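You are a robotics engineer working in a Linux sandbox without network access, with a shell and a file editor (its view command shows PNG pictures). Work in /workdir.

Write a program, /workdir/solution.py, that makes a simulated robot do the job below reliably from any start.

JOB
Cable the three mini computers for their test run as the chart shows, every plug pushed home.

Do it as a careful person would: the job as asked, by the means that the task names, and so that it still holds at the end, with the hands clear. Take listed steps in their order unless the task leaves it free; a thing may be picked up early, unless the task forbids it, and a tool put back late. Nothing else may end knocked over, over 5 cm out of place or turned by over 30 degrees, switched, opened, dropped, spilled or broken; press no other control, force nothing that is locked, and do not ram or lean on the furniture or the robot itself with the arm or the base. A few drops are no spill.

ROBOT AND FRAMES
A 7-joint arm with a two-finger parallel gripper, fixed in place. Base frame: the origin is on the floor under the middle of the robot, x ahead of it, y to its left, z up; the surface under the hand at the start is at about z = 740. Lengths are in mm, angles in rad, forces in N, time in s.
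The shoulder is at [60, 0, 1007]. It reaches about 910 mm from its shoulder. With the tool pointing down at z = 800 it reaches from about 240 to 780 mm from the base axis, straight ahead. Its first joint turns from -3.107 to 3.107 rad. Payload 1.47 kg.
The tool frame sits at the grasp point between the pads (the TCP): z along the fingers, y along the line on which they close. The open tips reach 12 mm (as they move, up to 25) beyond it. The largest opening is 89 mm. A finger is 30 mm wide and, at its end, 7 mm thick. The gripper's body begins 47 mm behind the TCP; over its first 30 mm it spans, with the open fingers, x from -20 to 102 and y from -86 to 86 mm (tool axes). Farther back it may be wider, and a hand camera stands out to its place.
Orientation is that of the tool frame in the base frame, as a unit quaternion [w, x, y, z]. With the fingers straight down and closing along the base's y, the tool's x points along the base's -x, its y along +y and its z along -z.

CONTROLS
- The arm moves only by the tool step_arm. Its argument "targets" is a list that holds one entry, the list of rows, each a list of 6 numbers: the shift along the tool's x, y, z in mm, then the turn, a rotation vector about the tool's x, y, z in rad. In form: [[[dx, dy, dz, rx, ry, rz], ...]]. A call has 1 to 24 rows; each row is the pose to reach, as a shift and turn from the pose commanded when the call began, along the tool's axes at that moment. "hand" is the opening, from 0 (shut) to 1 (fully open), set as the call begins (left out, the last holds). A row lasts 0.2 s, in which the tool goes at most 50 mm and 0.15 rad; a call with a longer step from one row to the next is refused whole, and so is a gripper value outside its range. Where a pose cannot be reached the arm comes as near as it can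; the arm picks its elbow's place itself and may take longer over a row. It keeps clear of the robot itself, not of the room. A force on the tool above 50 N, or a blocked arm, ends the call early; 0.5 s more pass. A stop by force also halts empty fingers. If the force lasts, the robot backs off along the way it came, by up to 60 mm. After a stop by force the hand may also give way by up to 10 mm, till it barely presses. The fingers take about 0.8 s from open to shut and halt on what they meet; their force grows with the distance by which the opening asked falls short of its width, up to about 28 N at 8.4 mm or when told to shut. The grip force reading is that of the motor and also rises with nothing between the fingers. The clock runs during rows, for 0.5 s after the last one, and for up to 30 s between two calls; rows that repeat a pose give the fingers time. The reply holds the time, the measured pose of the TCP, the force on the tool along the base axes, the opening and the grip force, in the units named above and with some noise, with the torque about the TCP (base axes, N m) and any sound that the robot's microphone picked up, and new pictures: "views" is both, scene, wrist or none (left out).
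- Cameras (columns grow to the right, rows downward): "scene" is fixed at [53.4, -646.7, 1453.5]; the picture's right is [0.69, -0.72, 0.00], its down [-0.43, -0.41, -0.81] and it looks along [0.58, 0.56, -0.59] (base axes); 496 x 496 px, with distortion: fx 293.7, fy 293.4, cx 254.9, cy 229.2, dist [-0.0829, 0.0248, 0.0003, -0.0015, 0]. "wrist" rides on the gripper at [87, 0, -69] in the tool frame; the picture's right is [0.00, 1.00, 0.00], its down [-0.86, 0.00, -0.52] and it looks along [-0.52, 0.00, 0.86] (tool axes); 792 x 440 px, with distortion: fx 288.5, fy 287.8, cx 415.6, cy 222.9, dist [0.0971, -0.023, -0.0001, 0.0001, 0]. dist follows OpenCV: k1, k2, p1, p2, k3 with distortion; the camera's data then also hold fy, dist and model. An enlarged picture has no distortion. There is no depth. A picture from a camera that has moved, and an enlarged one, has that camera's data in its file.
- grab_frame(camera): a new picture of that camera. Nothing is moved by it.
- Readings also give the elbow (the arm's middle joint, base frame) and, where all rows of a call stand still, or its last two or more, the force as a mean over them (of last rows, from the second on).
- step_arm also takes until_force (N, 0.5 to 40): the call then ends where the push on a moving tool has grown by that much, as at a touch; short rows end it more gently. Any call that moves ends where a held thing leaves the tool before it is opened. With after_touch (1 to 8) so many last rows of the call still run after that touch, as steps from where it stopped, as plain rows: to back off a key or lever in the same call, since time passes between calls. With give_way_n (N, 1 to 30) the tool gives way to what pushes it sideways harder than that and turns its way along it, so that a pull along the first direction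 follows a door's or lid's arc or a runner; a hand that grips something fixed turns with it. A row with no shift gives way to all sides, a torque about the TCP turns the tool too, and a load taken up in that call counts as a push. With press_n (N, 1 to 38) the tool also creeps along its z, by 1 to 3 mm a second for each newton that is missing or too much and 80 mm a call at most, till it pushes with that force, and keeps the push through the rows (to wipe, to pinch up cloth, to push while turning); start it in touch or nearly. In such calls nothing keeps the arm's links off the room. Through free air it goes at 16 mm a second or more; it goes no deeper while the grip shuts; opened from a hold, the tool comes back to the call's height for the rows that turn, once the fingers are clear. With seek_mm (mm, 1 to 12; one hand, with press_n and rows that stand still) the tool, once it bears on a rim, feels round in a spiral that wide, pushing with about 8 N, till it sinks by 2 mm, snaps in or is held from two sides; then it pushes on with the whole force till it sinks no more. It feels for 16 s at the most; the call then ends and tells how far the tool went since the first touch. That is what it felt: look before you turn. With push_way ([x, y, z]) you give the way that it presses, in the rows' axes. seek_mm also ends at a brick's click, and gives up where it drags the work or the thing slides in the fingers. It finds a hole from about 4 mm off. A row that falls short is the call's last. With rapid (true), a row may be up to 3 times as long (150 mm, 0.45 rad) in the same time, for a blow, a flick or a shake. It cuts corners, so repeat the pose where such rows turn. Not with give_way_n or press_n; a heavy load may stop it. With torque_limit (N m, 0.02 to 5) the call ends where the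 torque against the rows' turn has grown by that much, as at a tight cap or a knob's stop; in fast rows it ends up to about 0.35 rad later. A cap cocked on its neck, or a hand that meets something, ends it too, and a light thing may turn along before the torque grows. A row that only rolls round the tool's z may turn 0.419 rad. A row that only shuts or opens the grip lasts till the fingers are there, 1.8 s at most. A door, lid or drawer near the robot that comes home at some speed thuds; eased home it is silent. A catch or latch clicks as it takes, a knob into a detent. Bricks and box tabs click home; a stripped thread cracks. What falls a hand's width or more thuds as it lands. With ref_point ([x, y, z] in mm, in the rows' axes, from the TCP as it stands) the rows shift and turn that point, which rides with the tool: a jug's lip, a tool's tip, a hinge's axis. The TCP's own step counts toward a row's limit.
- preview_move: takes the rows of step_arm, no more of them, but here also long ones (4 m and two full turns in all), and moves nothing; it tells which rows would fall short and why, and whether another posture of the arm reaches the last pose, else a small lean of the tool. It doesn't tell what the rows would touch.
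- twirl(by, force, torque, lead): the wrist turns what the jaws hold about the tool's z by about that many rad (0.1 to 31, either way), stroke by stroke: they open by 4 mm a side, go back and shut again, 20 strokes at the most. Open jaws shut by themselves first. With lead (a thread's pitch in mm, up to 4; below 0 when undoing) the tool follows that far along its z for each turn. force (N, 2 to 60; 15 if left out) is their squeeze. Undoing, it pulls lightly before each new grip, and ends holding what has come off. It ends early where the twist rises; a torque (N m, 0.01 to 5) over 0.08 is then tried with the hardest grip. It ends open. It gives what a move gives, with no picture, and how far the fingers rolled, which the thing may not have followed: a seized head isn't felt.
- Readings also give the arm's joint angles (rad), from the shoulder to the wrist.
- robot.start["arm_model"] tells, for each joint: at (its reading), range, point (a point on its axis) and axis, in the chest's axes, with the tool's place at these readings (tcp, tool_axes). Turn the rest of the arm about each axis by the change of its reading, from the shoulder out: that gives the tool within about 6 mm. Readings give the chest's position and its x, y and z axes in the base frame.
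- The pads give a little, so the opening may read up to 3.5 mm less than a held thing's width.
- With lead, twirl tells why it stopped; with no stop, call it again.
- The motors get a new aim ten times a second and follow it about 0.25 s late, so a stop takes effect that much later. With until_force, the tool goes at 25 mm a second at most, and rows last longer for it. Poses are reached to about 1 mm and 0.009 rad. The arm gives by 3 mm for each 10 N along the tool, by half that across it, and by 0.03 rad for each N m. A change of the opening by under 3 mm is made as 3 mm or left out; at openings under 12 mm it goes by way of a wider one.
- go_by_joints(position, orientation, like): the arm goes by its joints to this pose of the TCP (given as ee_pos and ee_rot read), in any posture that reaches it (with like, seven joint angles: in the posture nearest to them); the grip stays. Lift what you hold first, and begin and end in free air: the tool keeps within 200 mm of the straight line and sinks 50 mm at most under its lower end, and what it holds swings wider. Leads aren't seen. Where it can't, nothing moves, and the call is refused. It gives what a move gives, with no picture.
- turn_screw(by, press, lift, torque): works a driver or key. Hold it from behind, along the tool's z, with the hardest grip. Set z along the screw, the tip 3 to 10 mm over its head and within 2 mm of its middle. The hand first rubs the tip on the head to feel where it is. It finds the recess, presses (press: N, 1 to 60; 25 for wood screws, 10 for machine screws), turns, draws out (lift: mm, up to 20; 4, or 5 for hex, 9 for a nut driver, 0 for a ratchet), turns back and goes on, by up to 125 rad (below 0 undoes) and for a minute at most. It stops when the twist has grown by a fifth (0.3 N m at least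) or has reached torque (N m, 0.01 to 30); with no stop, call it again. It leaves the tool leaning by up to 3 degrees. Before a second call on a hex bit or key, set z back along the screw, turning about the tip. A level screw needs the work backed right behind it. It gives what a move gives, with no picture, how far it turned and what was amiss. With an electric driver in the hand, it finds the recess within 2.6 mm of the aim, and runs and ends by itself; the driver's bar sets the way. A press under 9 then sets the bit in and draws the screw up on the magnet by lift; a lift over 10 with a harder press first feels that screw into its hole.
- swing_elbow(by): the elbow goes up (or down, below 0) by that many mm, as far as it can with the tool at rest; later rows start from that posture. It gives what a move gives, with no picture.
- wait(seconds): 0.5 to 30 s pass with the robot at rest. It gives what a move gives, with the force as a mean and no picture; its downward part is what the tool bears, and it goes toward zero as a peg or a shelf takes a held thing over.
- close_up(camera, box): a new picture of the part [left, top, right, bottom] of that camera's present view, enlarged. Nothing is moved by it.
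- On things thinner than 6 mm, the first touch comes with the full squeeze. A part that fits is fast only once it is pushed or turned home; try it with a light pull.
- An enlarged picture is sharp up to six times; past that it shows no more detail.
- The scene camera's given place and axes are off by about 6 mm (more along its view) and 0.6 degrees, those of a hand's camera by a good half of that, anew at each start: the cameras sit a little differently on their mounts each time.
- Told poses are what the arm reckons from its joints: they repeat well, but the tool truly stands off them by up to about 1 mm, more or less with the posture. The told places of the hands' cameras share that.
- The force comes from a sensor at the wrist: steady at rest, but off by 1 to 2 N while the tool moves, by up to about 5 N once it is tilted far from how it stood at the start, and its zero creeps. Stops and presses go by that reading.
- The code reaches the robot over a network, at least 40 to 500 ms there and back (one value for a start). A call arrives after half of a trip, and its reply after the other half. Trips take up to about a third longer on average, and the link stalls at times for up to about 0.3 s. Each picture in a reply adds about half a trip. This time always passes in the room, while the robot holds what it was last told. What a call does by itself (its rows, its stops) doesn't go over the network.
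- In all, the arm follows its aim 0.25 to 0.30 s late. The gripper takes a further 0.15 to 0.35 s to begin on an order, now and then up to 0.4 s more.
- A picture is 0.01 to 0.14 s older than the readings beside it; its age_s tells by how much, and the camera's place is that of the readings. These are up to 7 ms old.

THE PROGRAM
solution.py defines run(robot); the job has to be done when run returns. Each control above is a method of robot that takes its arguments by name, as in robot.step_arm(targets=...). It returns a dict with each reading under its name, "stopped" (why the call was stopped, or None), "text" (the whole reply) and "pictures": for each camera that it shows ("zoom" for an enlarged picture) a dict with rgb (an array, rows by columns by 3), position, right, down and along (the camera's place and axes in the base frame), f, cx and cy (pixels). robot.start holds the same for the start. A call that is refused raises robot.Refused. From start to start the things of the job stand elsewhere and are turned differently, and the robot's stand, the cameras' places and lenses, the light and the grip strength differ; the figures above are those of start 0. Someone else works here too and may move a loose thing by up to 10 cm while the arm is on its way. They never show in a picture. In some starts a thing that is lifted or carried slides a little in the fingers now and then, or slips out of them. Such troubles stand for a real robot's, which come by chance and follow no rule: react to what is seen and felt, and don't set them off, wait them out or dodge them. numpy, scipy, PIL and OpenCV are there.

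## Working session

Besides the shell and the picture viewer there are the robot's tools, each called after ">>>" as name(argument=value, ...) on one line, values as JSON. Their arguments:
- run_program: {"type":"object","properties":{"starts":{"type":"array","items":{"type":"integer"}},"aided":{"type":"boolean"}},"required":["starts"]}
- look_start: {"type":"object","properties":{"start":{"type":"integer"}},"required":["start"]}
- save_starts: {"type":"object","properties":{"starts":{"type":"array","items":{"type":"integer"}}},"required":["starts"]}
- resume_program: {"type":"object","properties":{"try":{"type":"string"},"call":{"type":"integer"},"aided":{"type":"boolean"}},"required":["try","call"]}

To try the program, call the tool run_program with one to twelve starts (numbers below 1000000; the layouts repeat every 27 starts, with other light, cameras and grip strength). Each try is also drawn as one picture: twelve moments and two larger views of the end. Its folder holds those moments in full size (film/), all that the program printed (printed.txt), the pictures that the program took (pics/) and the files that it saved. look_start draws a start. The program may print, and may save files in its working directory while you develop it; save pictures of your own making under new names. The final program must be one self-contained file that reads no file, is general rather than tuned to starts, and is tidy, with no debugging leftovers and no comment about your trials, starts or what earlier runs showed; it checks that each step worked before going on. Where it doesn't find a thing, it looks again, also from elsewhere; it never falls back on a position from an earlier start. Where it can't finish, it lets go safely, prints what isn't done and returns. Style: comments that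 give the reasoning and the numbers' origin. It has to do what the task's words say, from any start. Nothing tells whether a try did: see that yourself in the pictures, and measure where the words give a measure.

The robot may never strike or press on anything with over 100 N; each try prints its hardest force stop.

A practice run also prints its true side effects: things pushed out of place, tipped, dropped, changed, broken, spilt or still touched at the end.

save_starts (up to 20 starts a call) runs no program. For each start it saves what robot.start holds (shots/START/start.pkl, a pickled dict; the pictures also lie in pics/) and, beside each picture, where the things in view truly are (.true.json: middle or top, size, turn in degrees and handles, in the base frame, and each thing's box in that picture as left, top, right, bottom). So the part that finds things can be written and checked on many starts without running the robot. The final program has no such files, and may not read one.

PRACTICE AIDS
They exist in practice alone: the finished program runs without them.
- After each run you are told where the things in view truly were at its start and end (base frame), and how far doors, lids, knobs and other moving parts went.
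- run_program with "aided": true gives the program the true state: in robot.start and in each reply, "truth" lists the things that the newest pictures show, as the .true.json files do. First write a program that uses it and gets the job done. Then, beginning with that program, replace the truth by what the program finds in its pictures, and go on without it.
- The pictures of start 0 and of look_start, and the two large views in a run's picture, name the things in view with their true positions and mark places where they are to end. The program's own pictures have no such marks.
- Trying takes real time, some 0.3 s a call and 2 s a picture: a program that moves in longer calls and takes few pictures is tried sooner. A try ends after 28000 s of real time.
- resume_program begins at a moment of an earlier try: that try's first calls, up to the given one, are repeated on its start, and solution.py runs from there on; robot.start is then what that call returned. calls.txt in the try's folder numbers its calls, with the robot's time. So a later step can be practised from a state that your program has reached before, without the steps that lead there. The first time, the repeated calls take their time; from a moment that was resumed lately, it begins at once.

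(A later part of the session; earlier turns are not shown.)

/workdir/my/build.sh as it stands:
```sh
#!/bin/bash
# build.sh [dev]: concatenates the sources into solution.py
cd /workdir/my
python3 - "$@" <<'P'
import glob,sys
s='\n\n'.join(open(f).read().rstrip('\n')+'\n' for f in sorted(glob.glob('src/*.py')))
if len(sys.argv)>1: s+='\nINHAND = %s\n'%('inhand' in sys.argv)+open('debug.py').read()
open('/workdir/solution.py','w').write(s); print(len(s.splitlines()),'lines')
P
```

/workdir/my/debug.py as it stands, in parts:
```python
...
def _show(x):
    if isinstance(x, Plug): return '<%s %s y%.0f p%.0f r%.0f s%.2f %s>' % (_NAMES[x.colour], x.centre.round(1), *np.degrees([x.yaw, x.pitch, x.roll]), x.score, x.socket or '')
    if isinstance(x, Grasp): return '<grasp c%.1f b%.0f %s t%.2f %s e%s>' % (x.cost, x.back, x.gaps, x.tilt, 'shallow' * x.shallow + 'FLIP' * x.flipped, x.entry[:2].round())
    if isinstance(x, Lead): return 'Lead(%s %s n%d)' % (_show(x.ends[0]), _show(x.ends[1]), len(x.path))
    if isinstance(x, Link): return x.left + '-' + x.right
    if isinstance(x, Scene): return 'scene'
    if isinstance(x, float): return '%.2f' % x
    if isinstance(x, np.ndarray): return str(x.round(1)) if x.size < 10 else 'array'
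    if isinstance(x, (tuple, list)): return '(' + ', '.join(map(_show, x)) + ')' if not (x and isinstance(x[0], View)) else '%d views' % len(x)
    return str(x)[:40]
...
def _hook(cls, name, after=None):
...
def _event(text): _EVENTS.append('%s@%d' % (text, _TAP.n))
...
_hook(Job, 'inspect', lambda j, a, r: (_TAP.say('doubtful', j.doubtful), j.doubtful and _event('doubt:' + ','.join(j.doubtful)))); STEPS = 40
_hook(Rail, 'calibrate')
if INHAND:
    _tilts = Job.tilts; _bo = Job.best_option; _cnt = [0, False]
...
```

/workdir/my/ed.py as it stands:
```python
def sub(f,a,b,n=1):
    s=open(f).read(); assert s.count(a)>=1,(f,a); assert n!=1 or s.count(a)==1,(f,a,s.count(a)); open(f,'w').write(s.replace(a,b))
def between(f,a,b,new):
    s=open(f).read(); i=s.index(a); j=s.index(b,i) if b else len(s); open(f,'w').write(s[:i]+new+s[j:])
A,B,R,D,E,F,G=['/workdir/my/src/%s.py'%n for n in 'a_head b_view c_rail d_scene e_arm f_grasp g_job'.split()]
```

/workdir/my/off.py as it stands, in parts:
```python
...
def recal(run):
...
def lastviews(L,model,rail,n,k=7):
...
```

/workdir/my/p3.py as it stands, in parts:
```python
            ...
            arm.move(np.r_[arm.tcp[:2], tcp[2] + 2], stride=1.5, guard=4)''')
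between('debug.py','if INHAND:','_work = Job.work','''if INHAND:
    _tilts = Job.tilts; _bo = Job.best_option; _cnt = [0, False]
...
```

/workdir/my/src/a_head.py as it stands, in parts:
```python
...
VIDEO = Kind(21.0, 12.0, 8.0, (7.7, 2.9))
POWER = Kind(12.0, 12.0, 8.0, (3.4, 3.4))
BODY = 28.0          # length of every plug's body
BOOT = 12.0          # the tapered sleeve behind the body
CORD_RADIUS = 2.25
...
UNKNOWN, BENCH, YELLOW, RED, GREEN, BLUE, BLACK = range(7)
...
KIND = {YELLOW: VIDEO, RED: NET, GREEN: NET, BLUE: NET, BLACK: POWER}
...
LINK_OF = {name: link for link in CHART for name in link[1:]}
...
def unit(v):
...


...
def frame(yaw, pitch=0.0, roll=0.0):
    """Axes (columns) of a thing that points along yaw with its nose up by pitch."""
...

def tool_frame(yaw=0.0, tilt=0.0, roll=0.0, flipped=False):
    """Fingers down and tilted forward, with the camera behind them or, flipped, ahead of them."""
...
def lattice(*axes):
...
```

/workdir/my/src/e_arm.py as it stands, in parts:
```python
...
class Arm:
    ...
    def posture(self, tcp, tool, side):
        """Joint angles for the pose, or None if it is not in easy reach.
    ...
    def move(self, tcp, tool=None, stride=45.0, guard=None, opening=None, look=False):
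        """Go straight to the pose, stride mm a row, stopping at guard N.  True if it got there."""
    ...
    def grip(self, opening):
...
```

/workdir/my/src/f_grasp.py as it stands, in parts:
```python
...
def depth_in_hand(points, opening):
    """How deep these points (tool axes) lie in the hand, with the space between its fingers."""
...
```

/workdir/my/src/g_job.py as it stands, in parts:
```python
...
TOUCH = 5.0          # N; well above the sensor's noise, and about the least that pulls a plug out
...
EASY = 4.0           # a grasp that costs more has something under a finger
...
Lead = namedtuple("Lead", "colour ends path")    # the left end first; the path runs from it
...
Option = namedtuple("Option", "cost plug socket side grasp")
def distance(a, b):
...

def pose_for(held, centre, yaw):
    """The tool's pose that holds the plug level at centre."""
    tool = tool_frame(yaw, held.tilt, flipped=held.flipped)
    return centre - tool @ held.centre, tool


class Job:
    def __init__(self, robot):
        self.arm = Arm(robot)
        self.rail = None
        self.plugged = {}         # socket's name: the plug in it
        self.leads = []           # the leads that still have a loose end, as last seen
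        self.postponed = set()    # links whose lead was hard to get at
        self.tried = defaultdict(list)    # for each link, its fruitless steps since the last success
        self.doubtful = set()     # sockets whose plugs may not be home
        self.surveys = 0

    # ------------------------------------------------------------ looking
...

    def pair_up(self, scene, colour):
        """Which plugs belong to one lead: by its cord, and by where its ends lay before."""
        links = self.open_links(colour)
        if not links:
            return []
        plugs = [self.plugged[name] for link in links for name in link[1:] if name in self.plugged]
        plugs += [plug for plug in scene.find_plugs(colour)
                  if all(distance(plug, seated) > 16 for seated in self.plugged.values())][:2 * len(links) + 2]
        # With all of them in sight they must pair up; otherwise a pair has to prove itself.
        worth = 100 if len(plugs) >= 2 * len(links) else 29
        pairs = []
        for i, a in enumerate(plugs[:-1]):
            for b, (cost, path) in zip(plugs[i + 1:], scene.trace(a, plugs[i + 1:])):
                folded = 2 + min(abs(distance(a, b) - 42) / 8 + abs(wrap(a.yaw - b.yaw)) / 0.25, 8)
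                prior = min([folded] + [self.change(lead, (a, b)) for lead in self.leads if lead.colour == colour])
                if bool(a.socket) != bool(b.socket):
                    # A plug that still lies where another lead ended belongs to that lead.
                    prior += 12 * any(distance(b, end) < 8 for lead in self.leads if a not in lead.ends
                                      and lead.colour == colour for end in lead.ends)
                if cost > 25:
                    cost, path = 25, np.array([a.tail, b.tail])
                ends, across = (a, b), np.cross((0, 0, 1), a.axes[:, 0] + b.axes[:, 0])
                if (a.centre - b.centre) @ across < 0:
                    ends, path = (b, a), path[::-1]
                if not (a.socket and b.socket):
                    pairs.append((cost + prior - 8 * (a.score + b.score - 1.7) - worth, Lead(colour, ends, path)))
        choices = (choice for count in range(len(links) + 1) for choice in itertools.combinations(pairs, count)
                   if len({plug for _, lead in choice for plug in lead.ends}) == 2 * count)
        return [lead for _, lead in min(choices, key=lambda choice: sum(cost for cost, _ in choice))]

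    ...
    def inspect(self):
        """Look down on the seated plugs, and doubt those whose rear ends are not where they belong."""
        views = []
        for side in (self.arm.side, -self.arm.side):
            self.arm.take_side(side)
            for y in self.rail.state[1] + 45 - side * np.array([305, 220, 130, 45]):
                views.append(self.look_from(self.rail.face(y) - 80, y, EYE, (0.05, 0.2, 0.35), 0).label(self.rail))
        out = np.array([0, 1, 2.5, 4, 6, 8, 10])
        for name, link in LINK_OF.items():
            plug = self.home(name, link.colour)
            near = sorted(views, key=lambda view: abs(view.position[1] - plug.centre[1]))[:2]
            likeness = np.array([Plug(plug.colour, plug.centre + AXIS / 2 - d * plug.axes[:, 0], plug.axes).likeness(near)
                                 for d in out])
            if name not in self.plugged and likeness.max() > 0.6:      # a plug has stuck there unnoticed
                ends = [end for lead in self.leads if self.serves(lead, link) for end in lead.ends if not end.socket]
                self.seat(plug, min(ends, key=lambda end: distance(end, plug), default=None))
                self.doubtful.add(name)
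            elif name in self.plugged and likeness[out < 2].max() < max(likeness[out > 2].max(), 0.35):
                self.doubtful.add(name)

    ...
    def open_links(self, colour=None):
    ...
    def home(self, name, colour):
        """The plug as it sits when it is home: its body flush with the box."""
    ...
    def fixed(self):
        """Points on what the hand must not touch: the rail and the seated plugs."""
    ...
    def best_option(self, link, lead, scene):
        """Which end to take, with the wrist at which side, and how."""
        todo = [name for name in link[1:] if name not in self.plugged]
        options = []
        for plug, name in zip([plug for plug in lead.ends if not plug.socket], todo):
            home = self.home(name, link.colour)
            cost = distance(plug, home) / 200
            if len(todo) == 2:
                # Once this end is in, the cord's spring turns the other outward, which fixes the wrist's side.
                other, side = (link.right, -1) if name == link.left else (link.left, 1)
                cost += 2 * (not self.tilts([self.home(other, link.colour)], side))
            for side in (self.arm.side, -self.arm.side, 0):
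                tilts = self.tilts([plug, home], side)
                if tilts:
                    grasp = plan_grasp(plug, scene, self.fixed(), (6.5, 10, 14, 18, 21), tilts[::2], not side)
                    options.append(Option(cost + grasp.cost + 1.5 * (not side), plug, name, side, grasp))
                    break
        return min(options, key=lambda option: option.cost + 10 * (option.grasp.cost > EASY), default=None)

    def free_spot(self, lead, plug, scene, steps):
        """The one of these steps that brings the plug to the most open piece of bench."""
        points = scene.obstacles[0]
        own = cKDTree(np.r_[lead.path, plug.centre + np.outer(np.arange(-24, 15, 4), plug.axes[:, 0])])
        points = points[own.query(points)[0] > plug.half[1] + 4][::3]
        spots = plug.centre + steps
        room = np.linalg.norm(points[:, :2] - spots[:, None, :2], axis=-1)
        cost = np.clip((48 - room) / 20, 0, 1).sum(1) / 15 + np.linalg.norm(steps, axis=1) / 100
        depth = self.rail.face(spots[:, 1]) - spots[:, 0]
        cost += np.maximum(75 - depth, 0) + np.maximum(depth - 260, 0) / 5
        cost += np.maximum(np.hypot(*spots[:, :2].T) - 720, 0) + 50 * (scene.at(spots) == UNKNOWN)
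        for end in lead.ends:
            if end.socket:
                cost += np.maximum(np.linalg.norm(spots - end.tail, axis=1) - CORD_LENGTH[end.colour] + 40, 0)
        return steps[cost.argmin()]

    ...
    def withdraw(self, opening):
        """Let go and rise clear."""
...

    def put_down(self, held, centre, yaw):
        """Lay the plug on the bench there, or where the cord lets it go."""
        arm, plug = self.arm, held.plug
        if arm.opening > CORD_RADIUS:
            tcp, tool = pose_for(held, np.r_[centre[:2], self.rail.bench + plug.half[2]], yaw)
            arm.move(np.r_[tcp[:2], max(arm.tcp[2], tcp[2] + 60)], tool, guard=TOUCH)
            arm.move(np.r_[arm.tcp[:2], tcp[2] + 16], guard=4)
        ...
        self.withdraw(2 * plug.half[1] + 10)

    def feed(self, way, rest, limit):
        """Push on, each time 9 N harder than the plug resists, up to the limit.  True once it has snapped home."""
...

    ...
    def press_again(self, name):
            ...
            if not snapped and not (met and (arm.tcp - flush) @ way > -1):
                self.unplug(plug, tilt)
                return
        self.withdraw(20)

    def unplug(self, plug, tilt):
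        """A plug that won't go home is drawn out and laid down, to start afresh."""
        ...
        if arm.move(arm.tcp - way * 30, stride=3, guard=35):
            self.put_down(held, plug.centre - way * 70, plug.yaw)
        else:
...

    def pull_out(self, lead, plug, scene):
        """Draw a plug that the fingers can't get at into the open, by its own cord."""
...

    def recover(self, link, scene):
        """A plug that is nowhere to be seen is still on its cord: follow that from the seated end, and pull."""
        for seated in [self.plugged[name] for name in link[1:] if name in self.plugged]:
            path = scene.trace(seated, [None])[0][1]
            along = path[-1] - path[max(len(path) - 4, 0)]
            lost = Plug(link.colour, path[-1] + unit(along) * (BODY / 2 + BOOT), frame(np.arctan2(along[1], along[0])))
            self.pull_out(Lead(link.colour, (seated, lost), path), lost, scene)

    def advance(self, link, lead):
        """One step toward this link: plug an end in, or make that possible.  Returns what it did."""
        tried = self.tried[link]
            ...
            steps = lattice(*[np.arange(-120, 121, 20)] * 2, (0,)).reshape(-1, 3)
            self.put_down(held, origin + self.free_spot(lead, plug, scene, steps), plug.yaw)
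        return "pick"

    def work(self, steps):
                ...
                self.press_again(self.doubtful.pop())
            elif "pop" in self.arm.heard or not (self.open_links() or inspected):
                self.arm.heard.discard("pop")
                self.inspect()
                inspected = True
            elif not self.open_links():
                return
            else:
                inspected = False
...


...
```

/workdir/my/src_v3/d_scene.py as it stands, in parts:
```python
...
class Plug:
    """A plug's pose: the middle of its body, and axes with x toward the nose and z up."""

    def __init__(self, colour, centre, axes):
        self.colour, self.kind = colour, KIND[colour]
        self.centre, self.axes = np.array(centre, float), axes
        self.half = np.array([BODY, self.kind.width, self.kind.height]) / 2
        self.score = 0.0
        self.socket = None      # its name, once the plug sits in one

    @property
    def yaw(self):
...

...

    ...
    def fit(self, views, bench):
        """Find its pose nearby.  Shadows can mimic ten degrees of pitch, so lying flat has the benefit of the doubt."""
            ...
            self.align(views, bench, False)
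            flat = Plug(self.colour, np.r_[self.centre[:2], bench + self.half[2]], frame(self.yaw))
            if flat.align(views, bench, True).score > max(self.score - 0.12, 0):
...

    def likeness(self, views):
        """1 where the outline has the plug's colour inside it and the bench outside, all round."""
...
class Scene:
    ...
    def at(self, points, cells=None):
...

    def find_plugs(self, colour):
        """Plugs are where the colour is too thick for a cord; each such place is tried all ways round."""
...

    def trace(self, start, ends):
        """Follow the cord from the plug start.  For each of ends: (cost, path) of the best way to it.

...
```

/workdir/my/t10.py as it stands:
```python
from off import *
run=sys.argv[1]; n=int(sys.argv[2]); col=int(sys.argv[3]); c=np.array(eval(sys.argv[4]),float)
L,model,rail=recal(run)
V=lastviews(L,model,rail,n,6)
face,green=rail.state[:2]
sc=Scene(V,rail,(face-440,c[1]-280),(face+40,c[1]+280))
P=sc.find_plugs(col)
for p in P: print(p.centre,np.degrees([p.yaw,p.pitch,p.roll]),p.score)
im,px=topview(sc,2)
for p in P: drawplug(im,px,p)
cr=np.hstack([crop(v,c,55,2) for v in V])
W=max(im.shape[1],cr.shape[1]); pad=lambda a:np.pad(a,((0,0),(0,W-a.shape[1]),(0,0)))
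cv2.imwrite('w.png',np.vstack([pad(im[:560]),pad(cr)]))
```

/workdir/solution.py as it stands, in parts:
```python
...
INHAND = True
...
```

```bash
cd /workdir/my && cat > p4.py <<'P'
from ed import *
sub(D,'''    """A plug's pose: the middle of its body, and axes with x toward the nose and z up."""

    def __init__(self, colour, centre, axes):
        self.colour, self.kind = colour, KIND[colour]
        self.centre, self.axes = np.array(centre, float), axes
        self.half = np.array([BODY, self.kind.width, self.kind.height]) / 2
''','''    """A plug's pose: the middle of its body, and axes with x toward the nose and z up.

    Its top and bottom are alike.  Standing on its side, it has its width and height exchanged.
    """

    def __init__(self, colour, centre, axes, on_side=False):
        self.colour, self.kind, self.on_side = colour, KIND[colour], on_side
        self.centre, self.axes = np.array(centre, float), axes
        self.half = np.r_[BODY, (self.kind.width, self.kind.height)[::-1 if on_side else 1]] / 2
''')
sub(D,'bench + self.half[2]], frame(self.yaw))','bench + self.half[2]], frame(self.yaw), self.on_side)')
between(D,'    def find_plugs','    def trace','''    def guess_plugs(self, colour, spot, on_side):
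        """Try a plug's shape all ways round near this spot, and fit the best two to the pictures."""
        half = Plug(colour, spot, None, on_side).half[1]
        body = lattice(np.linspace(-12, 12, 7), np.array([-1, 0, 1]) * (half - 1.5), (-3, 3)).reshape(-1, 3)
        boot = lattice(np.linspace(-16, -28, 7), (-1, 1), (0,)).reshape(-1, 3)
        around = np.r_[lattice(np.linspace(-12, 12, 5), np.array([-1, 1]) * (half + 3), (0,)).reshape(-1, 3),
                       lattice((-20, -24), (-6.5, 6.5), (0,)).reshape(-1, 3),
                       lattice((19, 23), (-4.5, 4.5), (0,)).reshape(-1, 3)]
        weights = np.r_[[1 / len(body)] * len(body), [0.4 / len(boot)] * len(boot), [-0.5 / len(around)] * len(around)]
        frames = np.array([frame(yaw) for yaw in np.arange(0, 2 * np.pi, np.pi / 12)])
        shifts = lattice(np.arange(-9, 9.1, 3), (-2, 0, 2), (-3, 0, 3)).reshape(-1, 3)
        turned = np.einsum("fij,spj->fspi", frames, shifts[:, None] + np.r_[body, boot, around])
        fits = (self.at(spot + turned) == colour) @ weights
        ways = fits.max(1)
        peaks = np.argsort(-ways * (ways >= ndimage.maximum_filter1d(ways, 5, mode="wrap")))[:2]
        guesses = [Plug(colour, spot + frames[f] @ shifts[fits[f].argmax()], frames[f], on_side)
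                   for f in peaks if ways[f] > 0.6]
        return [plug.fit(self.views, self.rail.bench) for plug in guesses]

    def find_plugs(self, colour):
        """Plugs are where the colour is too thick for a cord."""
        thick = ndimage.uniform_filter((self.cells == colour).astype(np.float32), (7, 7, 3))
        plugs = []
        for _ in range(12):
            cell = np.array(np.unravel_index(thick.argmax(), thick.shape))
            if thick.max() < 0.6:
                break
            i, j, k = np.maximum(cell - (7, 7, 5), 0)
            thick[i:cell[0] + 8, j:cell[1] + 8, k:cell[2] + 6] = 0
            spot = self.origin + cell * self.CELL
            # Only the flat video plug looks different on its side.
            for on_side in (False, True)[:1 + (KIND[colour] is VIDEO)]:
                if not any(p.score > 0.7 and np.linalg.norm(spot - p.centre) < 16 for p in plugs):
                    plugs += self.guess_plugs(colour, spot, on_side)
        kept = []
        for plug in sorted(plugs, key=lambda p: -p.score):
            if plug.score > 0.3 and all(np.linalg.norm(plug.centre - p.centre) > 13 for p in kept):
                kept.append(plug)
        return kept

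''')
between(G,'def pose_for','class Job','''def pose_for(held, centre, yaw, roll=0.0):
    """The tool's pose that holds the plug level at centre."""
    tool = frame(yaw, 0, roll) @ tool_frame(0, held.tilt, flipped=held.flipped)
    return centre - tool @ held.centre, tool


''')
sub(G,'''        self.surveys = 0
''','''        self.felt = set()         # and those whose plugs have since been pushed and found home
        self.surveys = 0
''')
sub(G,'''            elif name in self.plugged and likeness[out < 2].max()''','''            elif name in self.plugged.keys() - self.felt and likeness[out < 2].max()''')
sub(G,'''                self.unplug(plug, tilt)
                return
''','''                self.unplug(plug, tilt)
                return
            self.felt.add(name)
''')
sub(G,'''            elif "pop" in self.arm.heard or not (self.open_links() or inspected):
                self.arm.heard.discard("pop")
                self.inspect()
                inspected = True
            elif not self.open_links():
                return
''','''            elif "pop" in self.arm.heard:
                self.arm.heard.discard("pop")
                self.felt.clear()
                self.inspect()
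            elif not self.open_links():
                if inspected:
                    return
                self.inspect()
                inspected = True
''')
sub(G,'cost = distance(plug, home) / 200\n','cost = distance(plug, home) / 200 + 3 * plug.on_side\n')
sub(G,'''        own = cKDTree(np.r_[lead.path, plug.centre + np.outer(np.arange(-24, 15, 4), plug.axes[:, 0])])
''','''        # Its own half of the cord goes with it; crossing the other half would twist the lead.
        half = lead.path[::1 if plug is lead.ends[0] else -1][:len(lead.path) // 2 + 1]
        own = cKDTree(np.r_[half, plug.centre + np.outer(np.arange(-24, 15, 4), plug.axes[:, 0])])
''')
between(G,'    def put_down','    def feed','''    def tipping_pose(self, held, centre, sense):
        """Where to let go so that a plug on its side falls flat, or None."""
        # Rolled by 54 degrees it is past its balance and slides off the lower pad; 23 mm up, the hand clears the bench.
        for roll, yaw in itertools.product((0.95 * sense, -0.95 * sense), (held.plug.yaw, 0.0)):
            tcp, tool = pose_for(held, np.r_[centre[:2], self.rail.bench + 23], yaw, roll)
            clear = tool[0, 2] > -0.15 and (depth_in_hand((self.fixed() - tcp) @ tool, 25) < -8).all()
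            if clear and self.arm.posture(tcp, tool, 0 if held.flipped else self.arm.side) is not None:
                return tcp, tool
        return None

    def put_down(self, held, centre, sense=1):
        """Lay the plug flat on the bench there, or where the cord lets it go."""
        arm, plug = self.arm, held.plug
        on_side = plug.kind is not POWER and abs(arm.opening - plug.kind.height) < 1.2
        tipping = on_side and self.tipping_pose(held, centre, sense)
        tcp, tool = tipping or pose_for(held, np.r_[centre[:2], self.rail.bench + plug.half[2] + 2], plug.yaw)
        if arm.opening > CORD_RADIUS:
            arm.move(np.r_[tcp[:2], max(arm.tcp[2], tcp[2] + 60)], tool, guard=TOUCH)
            arm.move(np.r_[arm.tcp[:2], tcp[2] + 14], guard=4)
            arm.move(np.r_[arm.tcp[:2], tcp[2]], stride=1.5, guard=4)
        plug.centre = np.r_[(arm.tcp + arm.tool @ held.centre)[:2], self.rail.bench + plug.half[2]]
        if tipping:
            arm.grip(plug.kind.height + 9)
            arm.move(arm.tcp - arm.tool[:, 2] * 35, stride=5, guard=TOUCH)
            arm.move(arm.tcp + (0, 0, 70), tool_frame(plug.yaw, held.tilt, flipped=held.flipped), guard=TOUCH)
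        self.withdraw(2 * plug.half[1] + 10)

''')
sub(G,'self.put_down(held, plug.centre - way * 70, plug.yaw)','self.put_down(held, plug.centre - way * 70)')
sub(G,'self.put_down(held, origin + self.free_spot(lead, plug, scene, steps), plug.yaw)','self.put_down(held, origin + self.free_spot(lead, plug, scene, steps), (-1) ** tried.count("pick"))')
between(G,'    def recover','    def advance','''    def recover(self, link, scene):
        """A plug that can't be made out is still on its cord: follow that from the other end, and pull."""
        known = [self.plugged[name] for name in link[1:] if name in self.plugged]
        for start in (known or self.loose_plugs(scene, link.colour))[:1]:
            path = scene.trace(start, [None])[0][1]
            along = path[-1] - path[max(len(path) - 4, 0)]
            lost = Plug(link.colour, path[-1] + unit(along) * (BODY / 2 + BOOT), frame(np.arctan2(along[1], along[0])))
            self.pull_out(Lead(link.colour, (start, lost), path), lost, scene)

''')
sub(G,'''        plugs += [plug for plug in scene.find_plugs(colour)
                  if all(distance(plug, seated) > 16 for seated in self.plugged.values())][:2 * len(links) + 2]
''','''        plugs += self.loose_plugs(scene, colour)[:2 * len(links) + 2]
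''')
sub(G,'''    def pair_up(self''','''    def loose_plugs(self, scene, colour):
        return [plug for plug in scene.find_plugs(colour)
                if all(distance(plug, seated) > 16 for seated in self.plugged.values())]

    def pair_up(self''')
sub('debug.py',"x.score, x.socket or '')","x.score, x.socket or 'SIDE' * x.on_side)")
sub('debug.py',"_hook(Rail, 'calibrate')","_hook(Rail, 'calibrate')\n_hook(Job, 'tipping_pose', lambda j, a, r: _event('tip' if r else 'no-tip'))")
P
python3 p4.py && sed -i 's/V=lastviews(L,model,rail,n,6)/V=lastviews(L,model,rail,n,6)/; s/print(p.centre,/print(p.on_side,p.centre,/' t10.py && python3 t10.py 014_start50 479 2 "(529,357,750)"; python3 t10.py 014_start50 485 2 "(529,357,750)"; ls /workdir/runs/014_start48/top_4[34]* /workdir/runs/014_start48/top_{69,70}*
```

```text
False [540.67 350.06 747.93] [26.56 -5.29  4.91] 0.8463054187192118
True [519.06 369.31 750.56] [64.23 -0.   -0.  ] 0.8350785340314136
False [541.34 349.72 746.06] [27.39 -0.    0.  ] 0.8439024390243903
True [519.09 369.19 750.56] [64.01  0.    0.  ] 0.8303030303030303
/workdir/runs/014_start48/top_433.png
/workdir/runs/014_start48/top_442.png
/workdir/runs/014_start48/top_448.png
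/workdir/runs/014_start48/top_700.pngls: cannot access '/workdir/runs/014_start48/top_69*': No such file or directory
```

```bash
cd /workdir/my && python3 t10.py 014_start48 700 2 "(533,146,752)"; python3 tr.py 014_start48 420 462 top | grep "^take_stock\|^option" | cut -c1-220; cat > p5.py <<'P'
from ed import *
between('debug.py','if INHAND:','_work = Job.work','''if INHAND:
    _ts = Job.take_stock
    def _ts2(job, *a):
        if not job.plugged and job.arm.robot.start['clock'] > 100:
            for name, link in LINK_OF.items():
                if link.colour != YELLOW: job.plugged[name] = job.home(name, link.colour); job.felt.add(name)
        return _ts(job, *a)
    Job.take_stock = _ts2
    _bo = Job.best_option; _cnt = [0]
    def _bo2(job, link, lead, scene):      # try the righting first
        _cnt[0] += 1
        for p in lead.ends:
            if p.on_side and _cnt[0] < 4: p.on_side = -1
        r = _bo(job, link, lead, scene)
        for p in lead.ends: p.on_side = bool(p.on_side)
        return r
    Job.best_option = _bo2
    STEPS = 12
''')
P
python3 p5.py; ./build.sh dev inhand; sed -n '468,474p' /workdir/runs/014_start50/calls.txt | cut -c1-150
```

```text
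False [533.24 145.86 752.3 ] [-9.89  0.99 -7.75] 0.5673684210526315
take_stock(12 views, (2, 3, 4, 5, 6)) -> (scene, (Lead(<yellow [616.3 224.7 787. ] y0 p0 r0 s0.90 MONITOR VIDEO> <yellow [529.  136.3 753.3] y5 p6 r-2 s0.37 > n87), Lead(<black [ 480.9 -326.7  746. ] y-18 p0 r-0 s0.92 > 
take_stock(6 views, (2), 136.30) -> (scene, (Lead(<yellow [616.3 224.7 787. ] y0 p0 r0 s0.90 MONITOR VIDEO> <yellow [528.9 136.8 752.9] y6 p4 r-8 s0.47 > n87)))
take_stock(6 views, (2), 136.82) -> (scene, (Lead(<yellow [616.3 224.7 787. ] y0 p0 r0 s0.90 MONITOR VIDEO> <yellow [529.  136.9 752.1] y6 p3 r-7 s0.43 > n87)))
take_stock(12 views, (2), 136.86) -> (scene, (Lead(<yellow [616.3 224.7 787. ] y0 p0 r0 s0.90 MONITOR VIDEO> <yellow [528.8 137.  750.8] y7 p-0 r-7 s0.50 > n87)))
option  (7.12, <yellow [528.8 137.  750.8] y7 p-0 r-7 s0.50 >, GREEN VIDEO, 0, <grasp c4.1 b10 (5, 5) t0.32 shallowFLIP e[0. 0.]>)
1665 lines
468 1011.7 s step_arm
469 1015.0 s step_arm
470 1016.3 s step_arm
471 1017.1 s step_arm
472 1018.6 s step_arm
473 1025.3 s go_by_joints
474 1028.3 s step_arm
```

View /workdir/my/w.png

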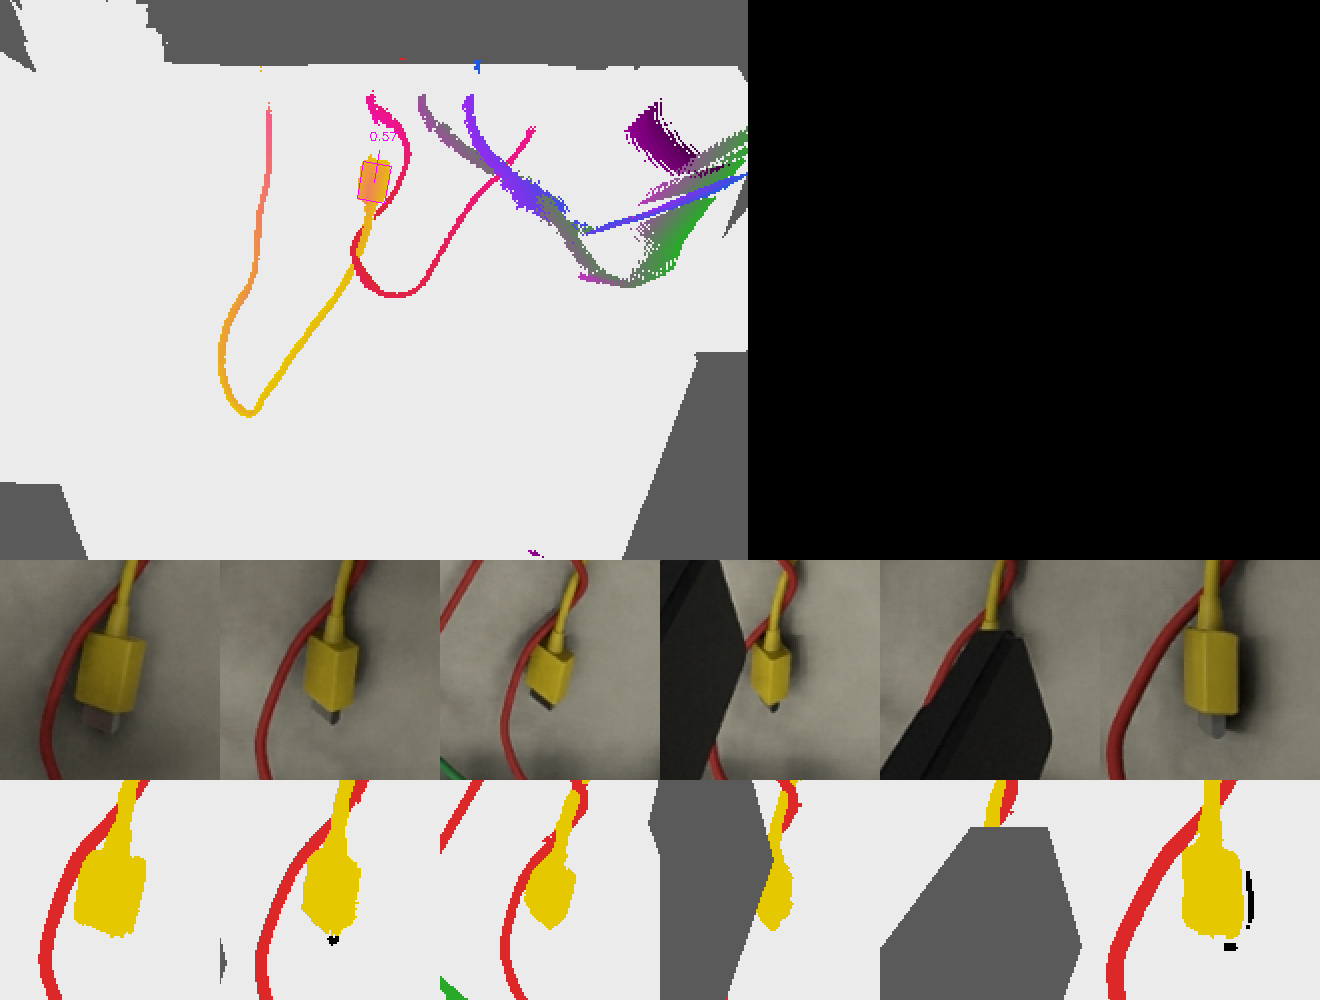

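```bash
cd /workdir/my && cat > t12.py <<'P'
from off import *
for run,n,c,yaw in (('014_start48',700,(533,146,752),-10),('014_start48',448,(529,137,752),6)):
    L,model,rail=recal(run)
    V=lastviews(L,model,rail,n,6)
    for side,r in ((0,0),(0,.6),(0,-.6),(1,0),(1,.6),(1,-.6)):
        p=Plug(YELLOW,c,frame(np.radians(yaw),0,r),side).fit(V,rail.bench)
        print(side,r,p.centre,np.degrees([p.yaw,p.pitch,p.roll]),round(p.score,2))
P
python3 t12.py
```

```text
0 0 [533.43 145.87 752.83] [-9.95  1.9   0.6 ] 0.6
0 0.6 [533.72 146.07 751.77] [-9.29 -0.22 31.13] 0.8
0 -0.6 [533.34 145.8  752.24] [-9.98  0.77 -8.45] 0.57
1 0 [533.39 147.91 750.48] [-4.1 -0.  -0. ] 0.46
1 0.6 [533.45 147.72 750.48] [-4.23 -0.   -0.  ] 0.41
1 -0.6 [533.73 146.02 751.41] [ -9.47  -0.54 -56.22] 0.85
0 0 [528.78 136.52 752.09] [ 5.45  2.99 -6.27] 0.4
0 0.6 [529.15 137.03 751.15] [ 7.02 -0.6  39.17] 0.91
0 -0.6 [528.87 136.76 751.86] [  6.16   2.78 -10.08] 0.41
1 0 [528.57 138.51 750.48] [10.15 -0.    0.  ] 0.52
1 0.6 [528.63 138.49 750.48] [10.09 -0.    0.  ] 0.51
1 -0.6 [528.89 136.79 751.48] [  6.18   1.68 -38.41] 0.87
```

```bash
cd /workdir/my && cat > p6.py <<'P'
from ed import *
sub(D,'def guess_plugs(self, colour, spot, on_side):','def guess_plugs(self, colour, spot, on_side, roll):')
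sub(D,'shifts[fits[f].argmax()], frames[f], on_side)','shifts[fits[f].argmax()], frames[f] @ frame(0, 0, roll), on_side)')
sub(D,'''            # Only the flat video plug looks different on its side.
            for on_side in (False, True)[:1 + (KIND[colour] is VIDEO)]:
''','''            # Only the flat video plug looks different when it stands on its side or leans on a cord.
            for pose in ((False, 0), (True, 0), (False, 0.65), (False, -0.65))[:4 if KIND[colour] is VIDEO else 1]:
''')
sub(D,'self.guess_plugs(colour, spot, on_side)','self.guess_plugs(colour, spot, *pose)')
sub(G,'''                    options.append(Option(cost + grasp.cost + 1.5''','''                    # From 30 degrees of roll on, the fingers would turn a video plug on its side.
                    grasp.cost += EASY * (plug.kind is VIDEO and abs(plug.roll) > 0.4)
                    options.append(Option(cost + grasp.cost + 1.5''')
P
python3 p6.py; python3 t10.py 014_start48 700 2 "(533,146,752)"; python3 t10.py 014_start48 448 2 "(533,146,752)"; ./build.sh dev inhand
```

```text
False [533.75 146.06 751.71] [-9.3  -0.42 31.35] 0.8112299465240641
False [529.13 137.04 751.12] [ 6.9  -0.17 39.85] 0.915527950310559
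1667 lines
```

>>> resume_program(try="014_start50", call=472)

```text
start 50: the program ran to its end; ended at 1159 s after 59 calls; force stops 0; side effects: none; picture: runs/015_start50/film.png
truly, at the start (base frame, mm): yellow video lead middle [451.0, 334.0, 744.0]; yellow video plug middle [562.0, 407.0, 746.0], turned -64.0 degrees; yellow video plug middle [572.0, 366.0, 746.0], turned -63.0 degrees; red network lead middle [432.0, 263.0, 745.0]; red network plug middle [547.0, 276.0, 746.0], turned -96.0 degrees; red network plug middle [555.0, 237.0, 746.0], turned -93.0 degrees; green network lead middle [488.0, 143.0, 743.0]; green network plug middle [603.0, 168.0, 746.0], turned -80.0 degrees; green network plug middle [611.0, 127.0, 746.0], turned -80.0 degrees; blue network lead middle [432.0, 32.0, 743.0]; blue network plug middle [529.0, 104.0, 746.0], turned -64.0 degrees; blue network plug middle [548.0, 66.0, 746.0], turned -63.0 degrees; black power lead middle [417.0, -55.0, 743.0]; black power plug middle [525.0, -3.0, 746.0], turned -75.0 degrees; black power plug middle [536.0, -44.0, 746.0], turned -75.0 degrees; black power lead middle [401.0, -150.0, 743.0]
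truly, at the end (base frame, mm): yellow video lead middle [435.0, 279.0, 753.0]; yellow video plug middle [518.0, 367.0, 751.0], turned -150.0 degrees; yellow video plug middle [540.0, 348.0, 748.0], turned 116.0 degrees; red network lead middle [553.0, 289.0, 766.0]; red network plug middle [667.0, 348.0, 788.0], turned -89.0 degrees; red network plug middle [667.0, 221.0, 788.0], turned -91.0 degrees; green network lead middle [564.0, 209.0, 767.0]; green network plug middle [667.0, 312.0, 788.0], turned -89.0 degrees; green network plug middle [667.0, 94.0, 788.0], turned -91.0 degrees; blue network lead middle [586.0, 122.0, 774.0]; blue network plug middle [667.0, 276.0, 788.0], turned -89.0 degrees; blue network plug middle [667.0, -32.0, 788.0], turned -90.0 degrees; black power lead middle [586.0, -7.0, 774.0]; black power plug middle [665.0, 149.0, 788.0], turned -89.0 degrees; black power plug middle [665.0, -163.0, 788.0], turned -91.0 degrees; black power lead middle [586.0, -81.0, 837.0]
Not done: MONITOR VIDEO to GREEN VIDEO
Not done: NETWORK 1 to RED NET
Not done: NETWORK 2 to GREEN NET
Not done: NETWORK 3 to BLUE NET
Not done: RED 12V to HUB A
Not done: GREEN 12V to HUB B
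Not done: BLUE 12V to HUB C
calls 59 clock 1158.7
```

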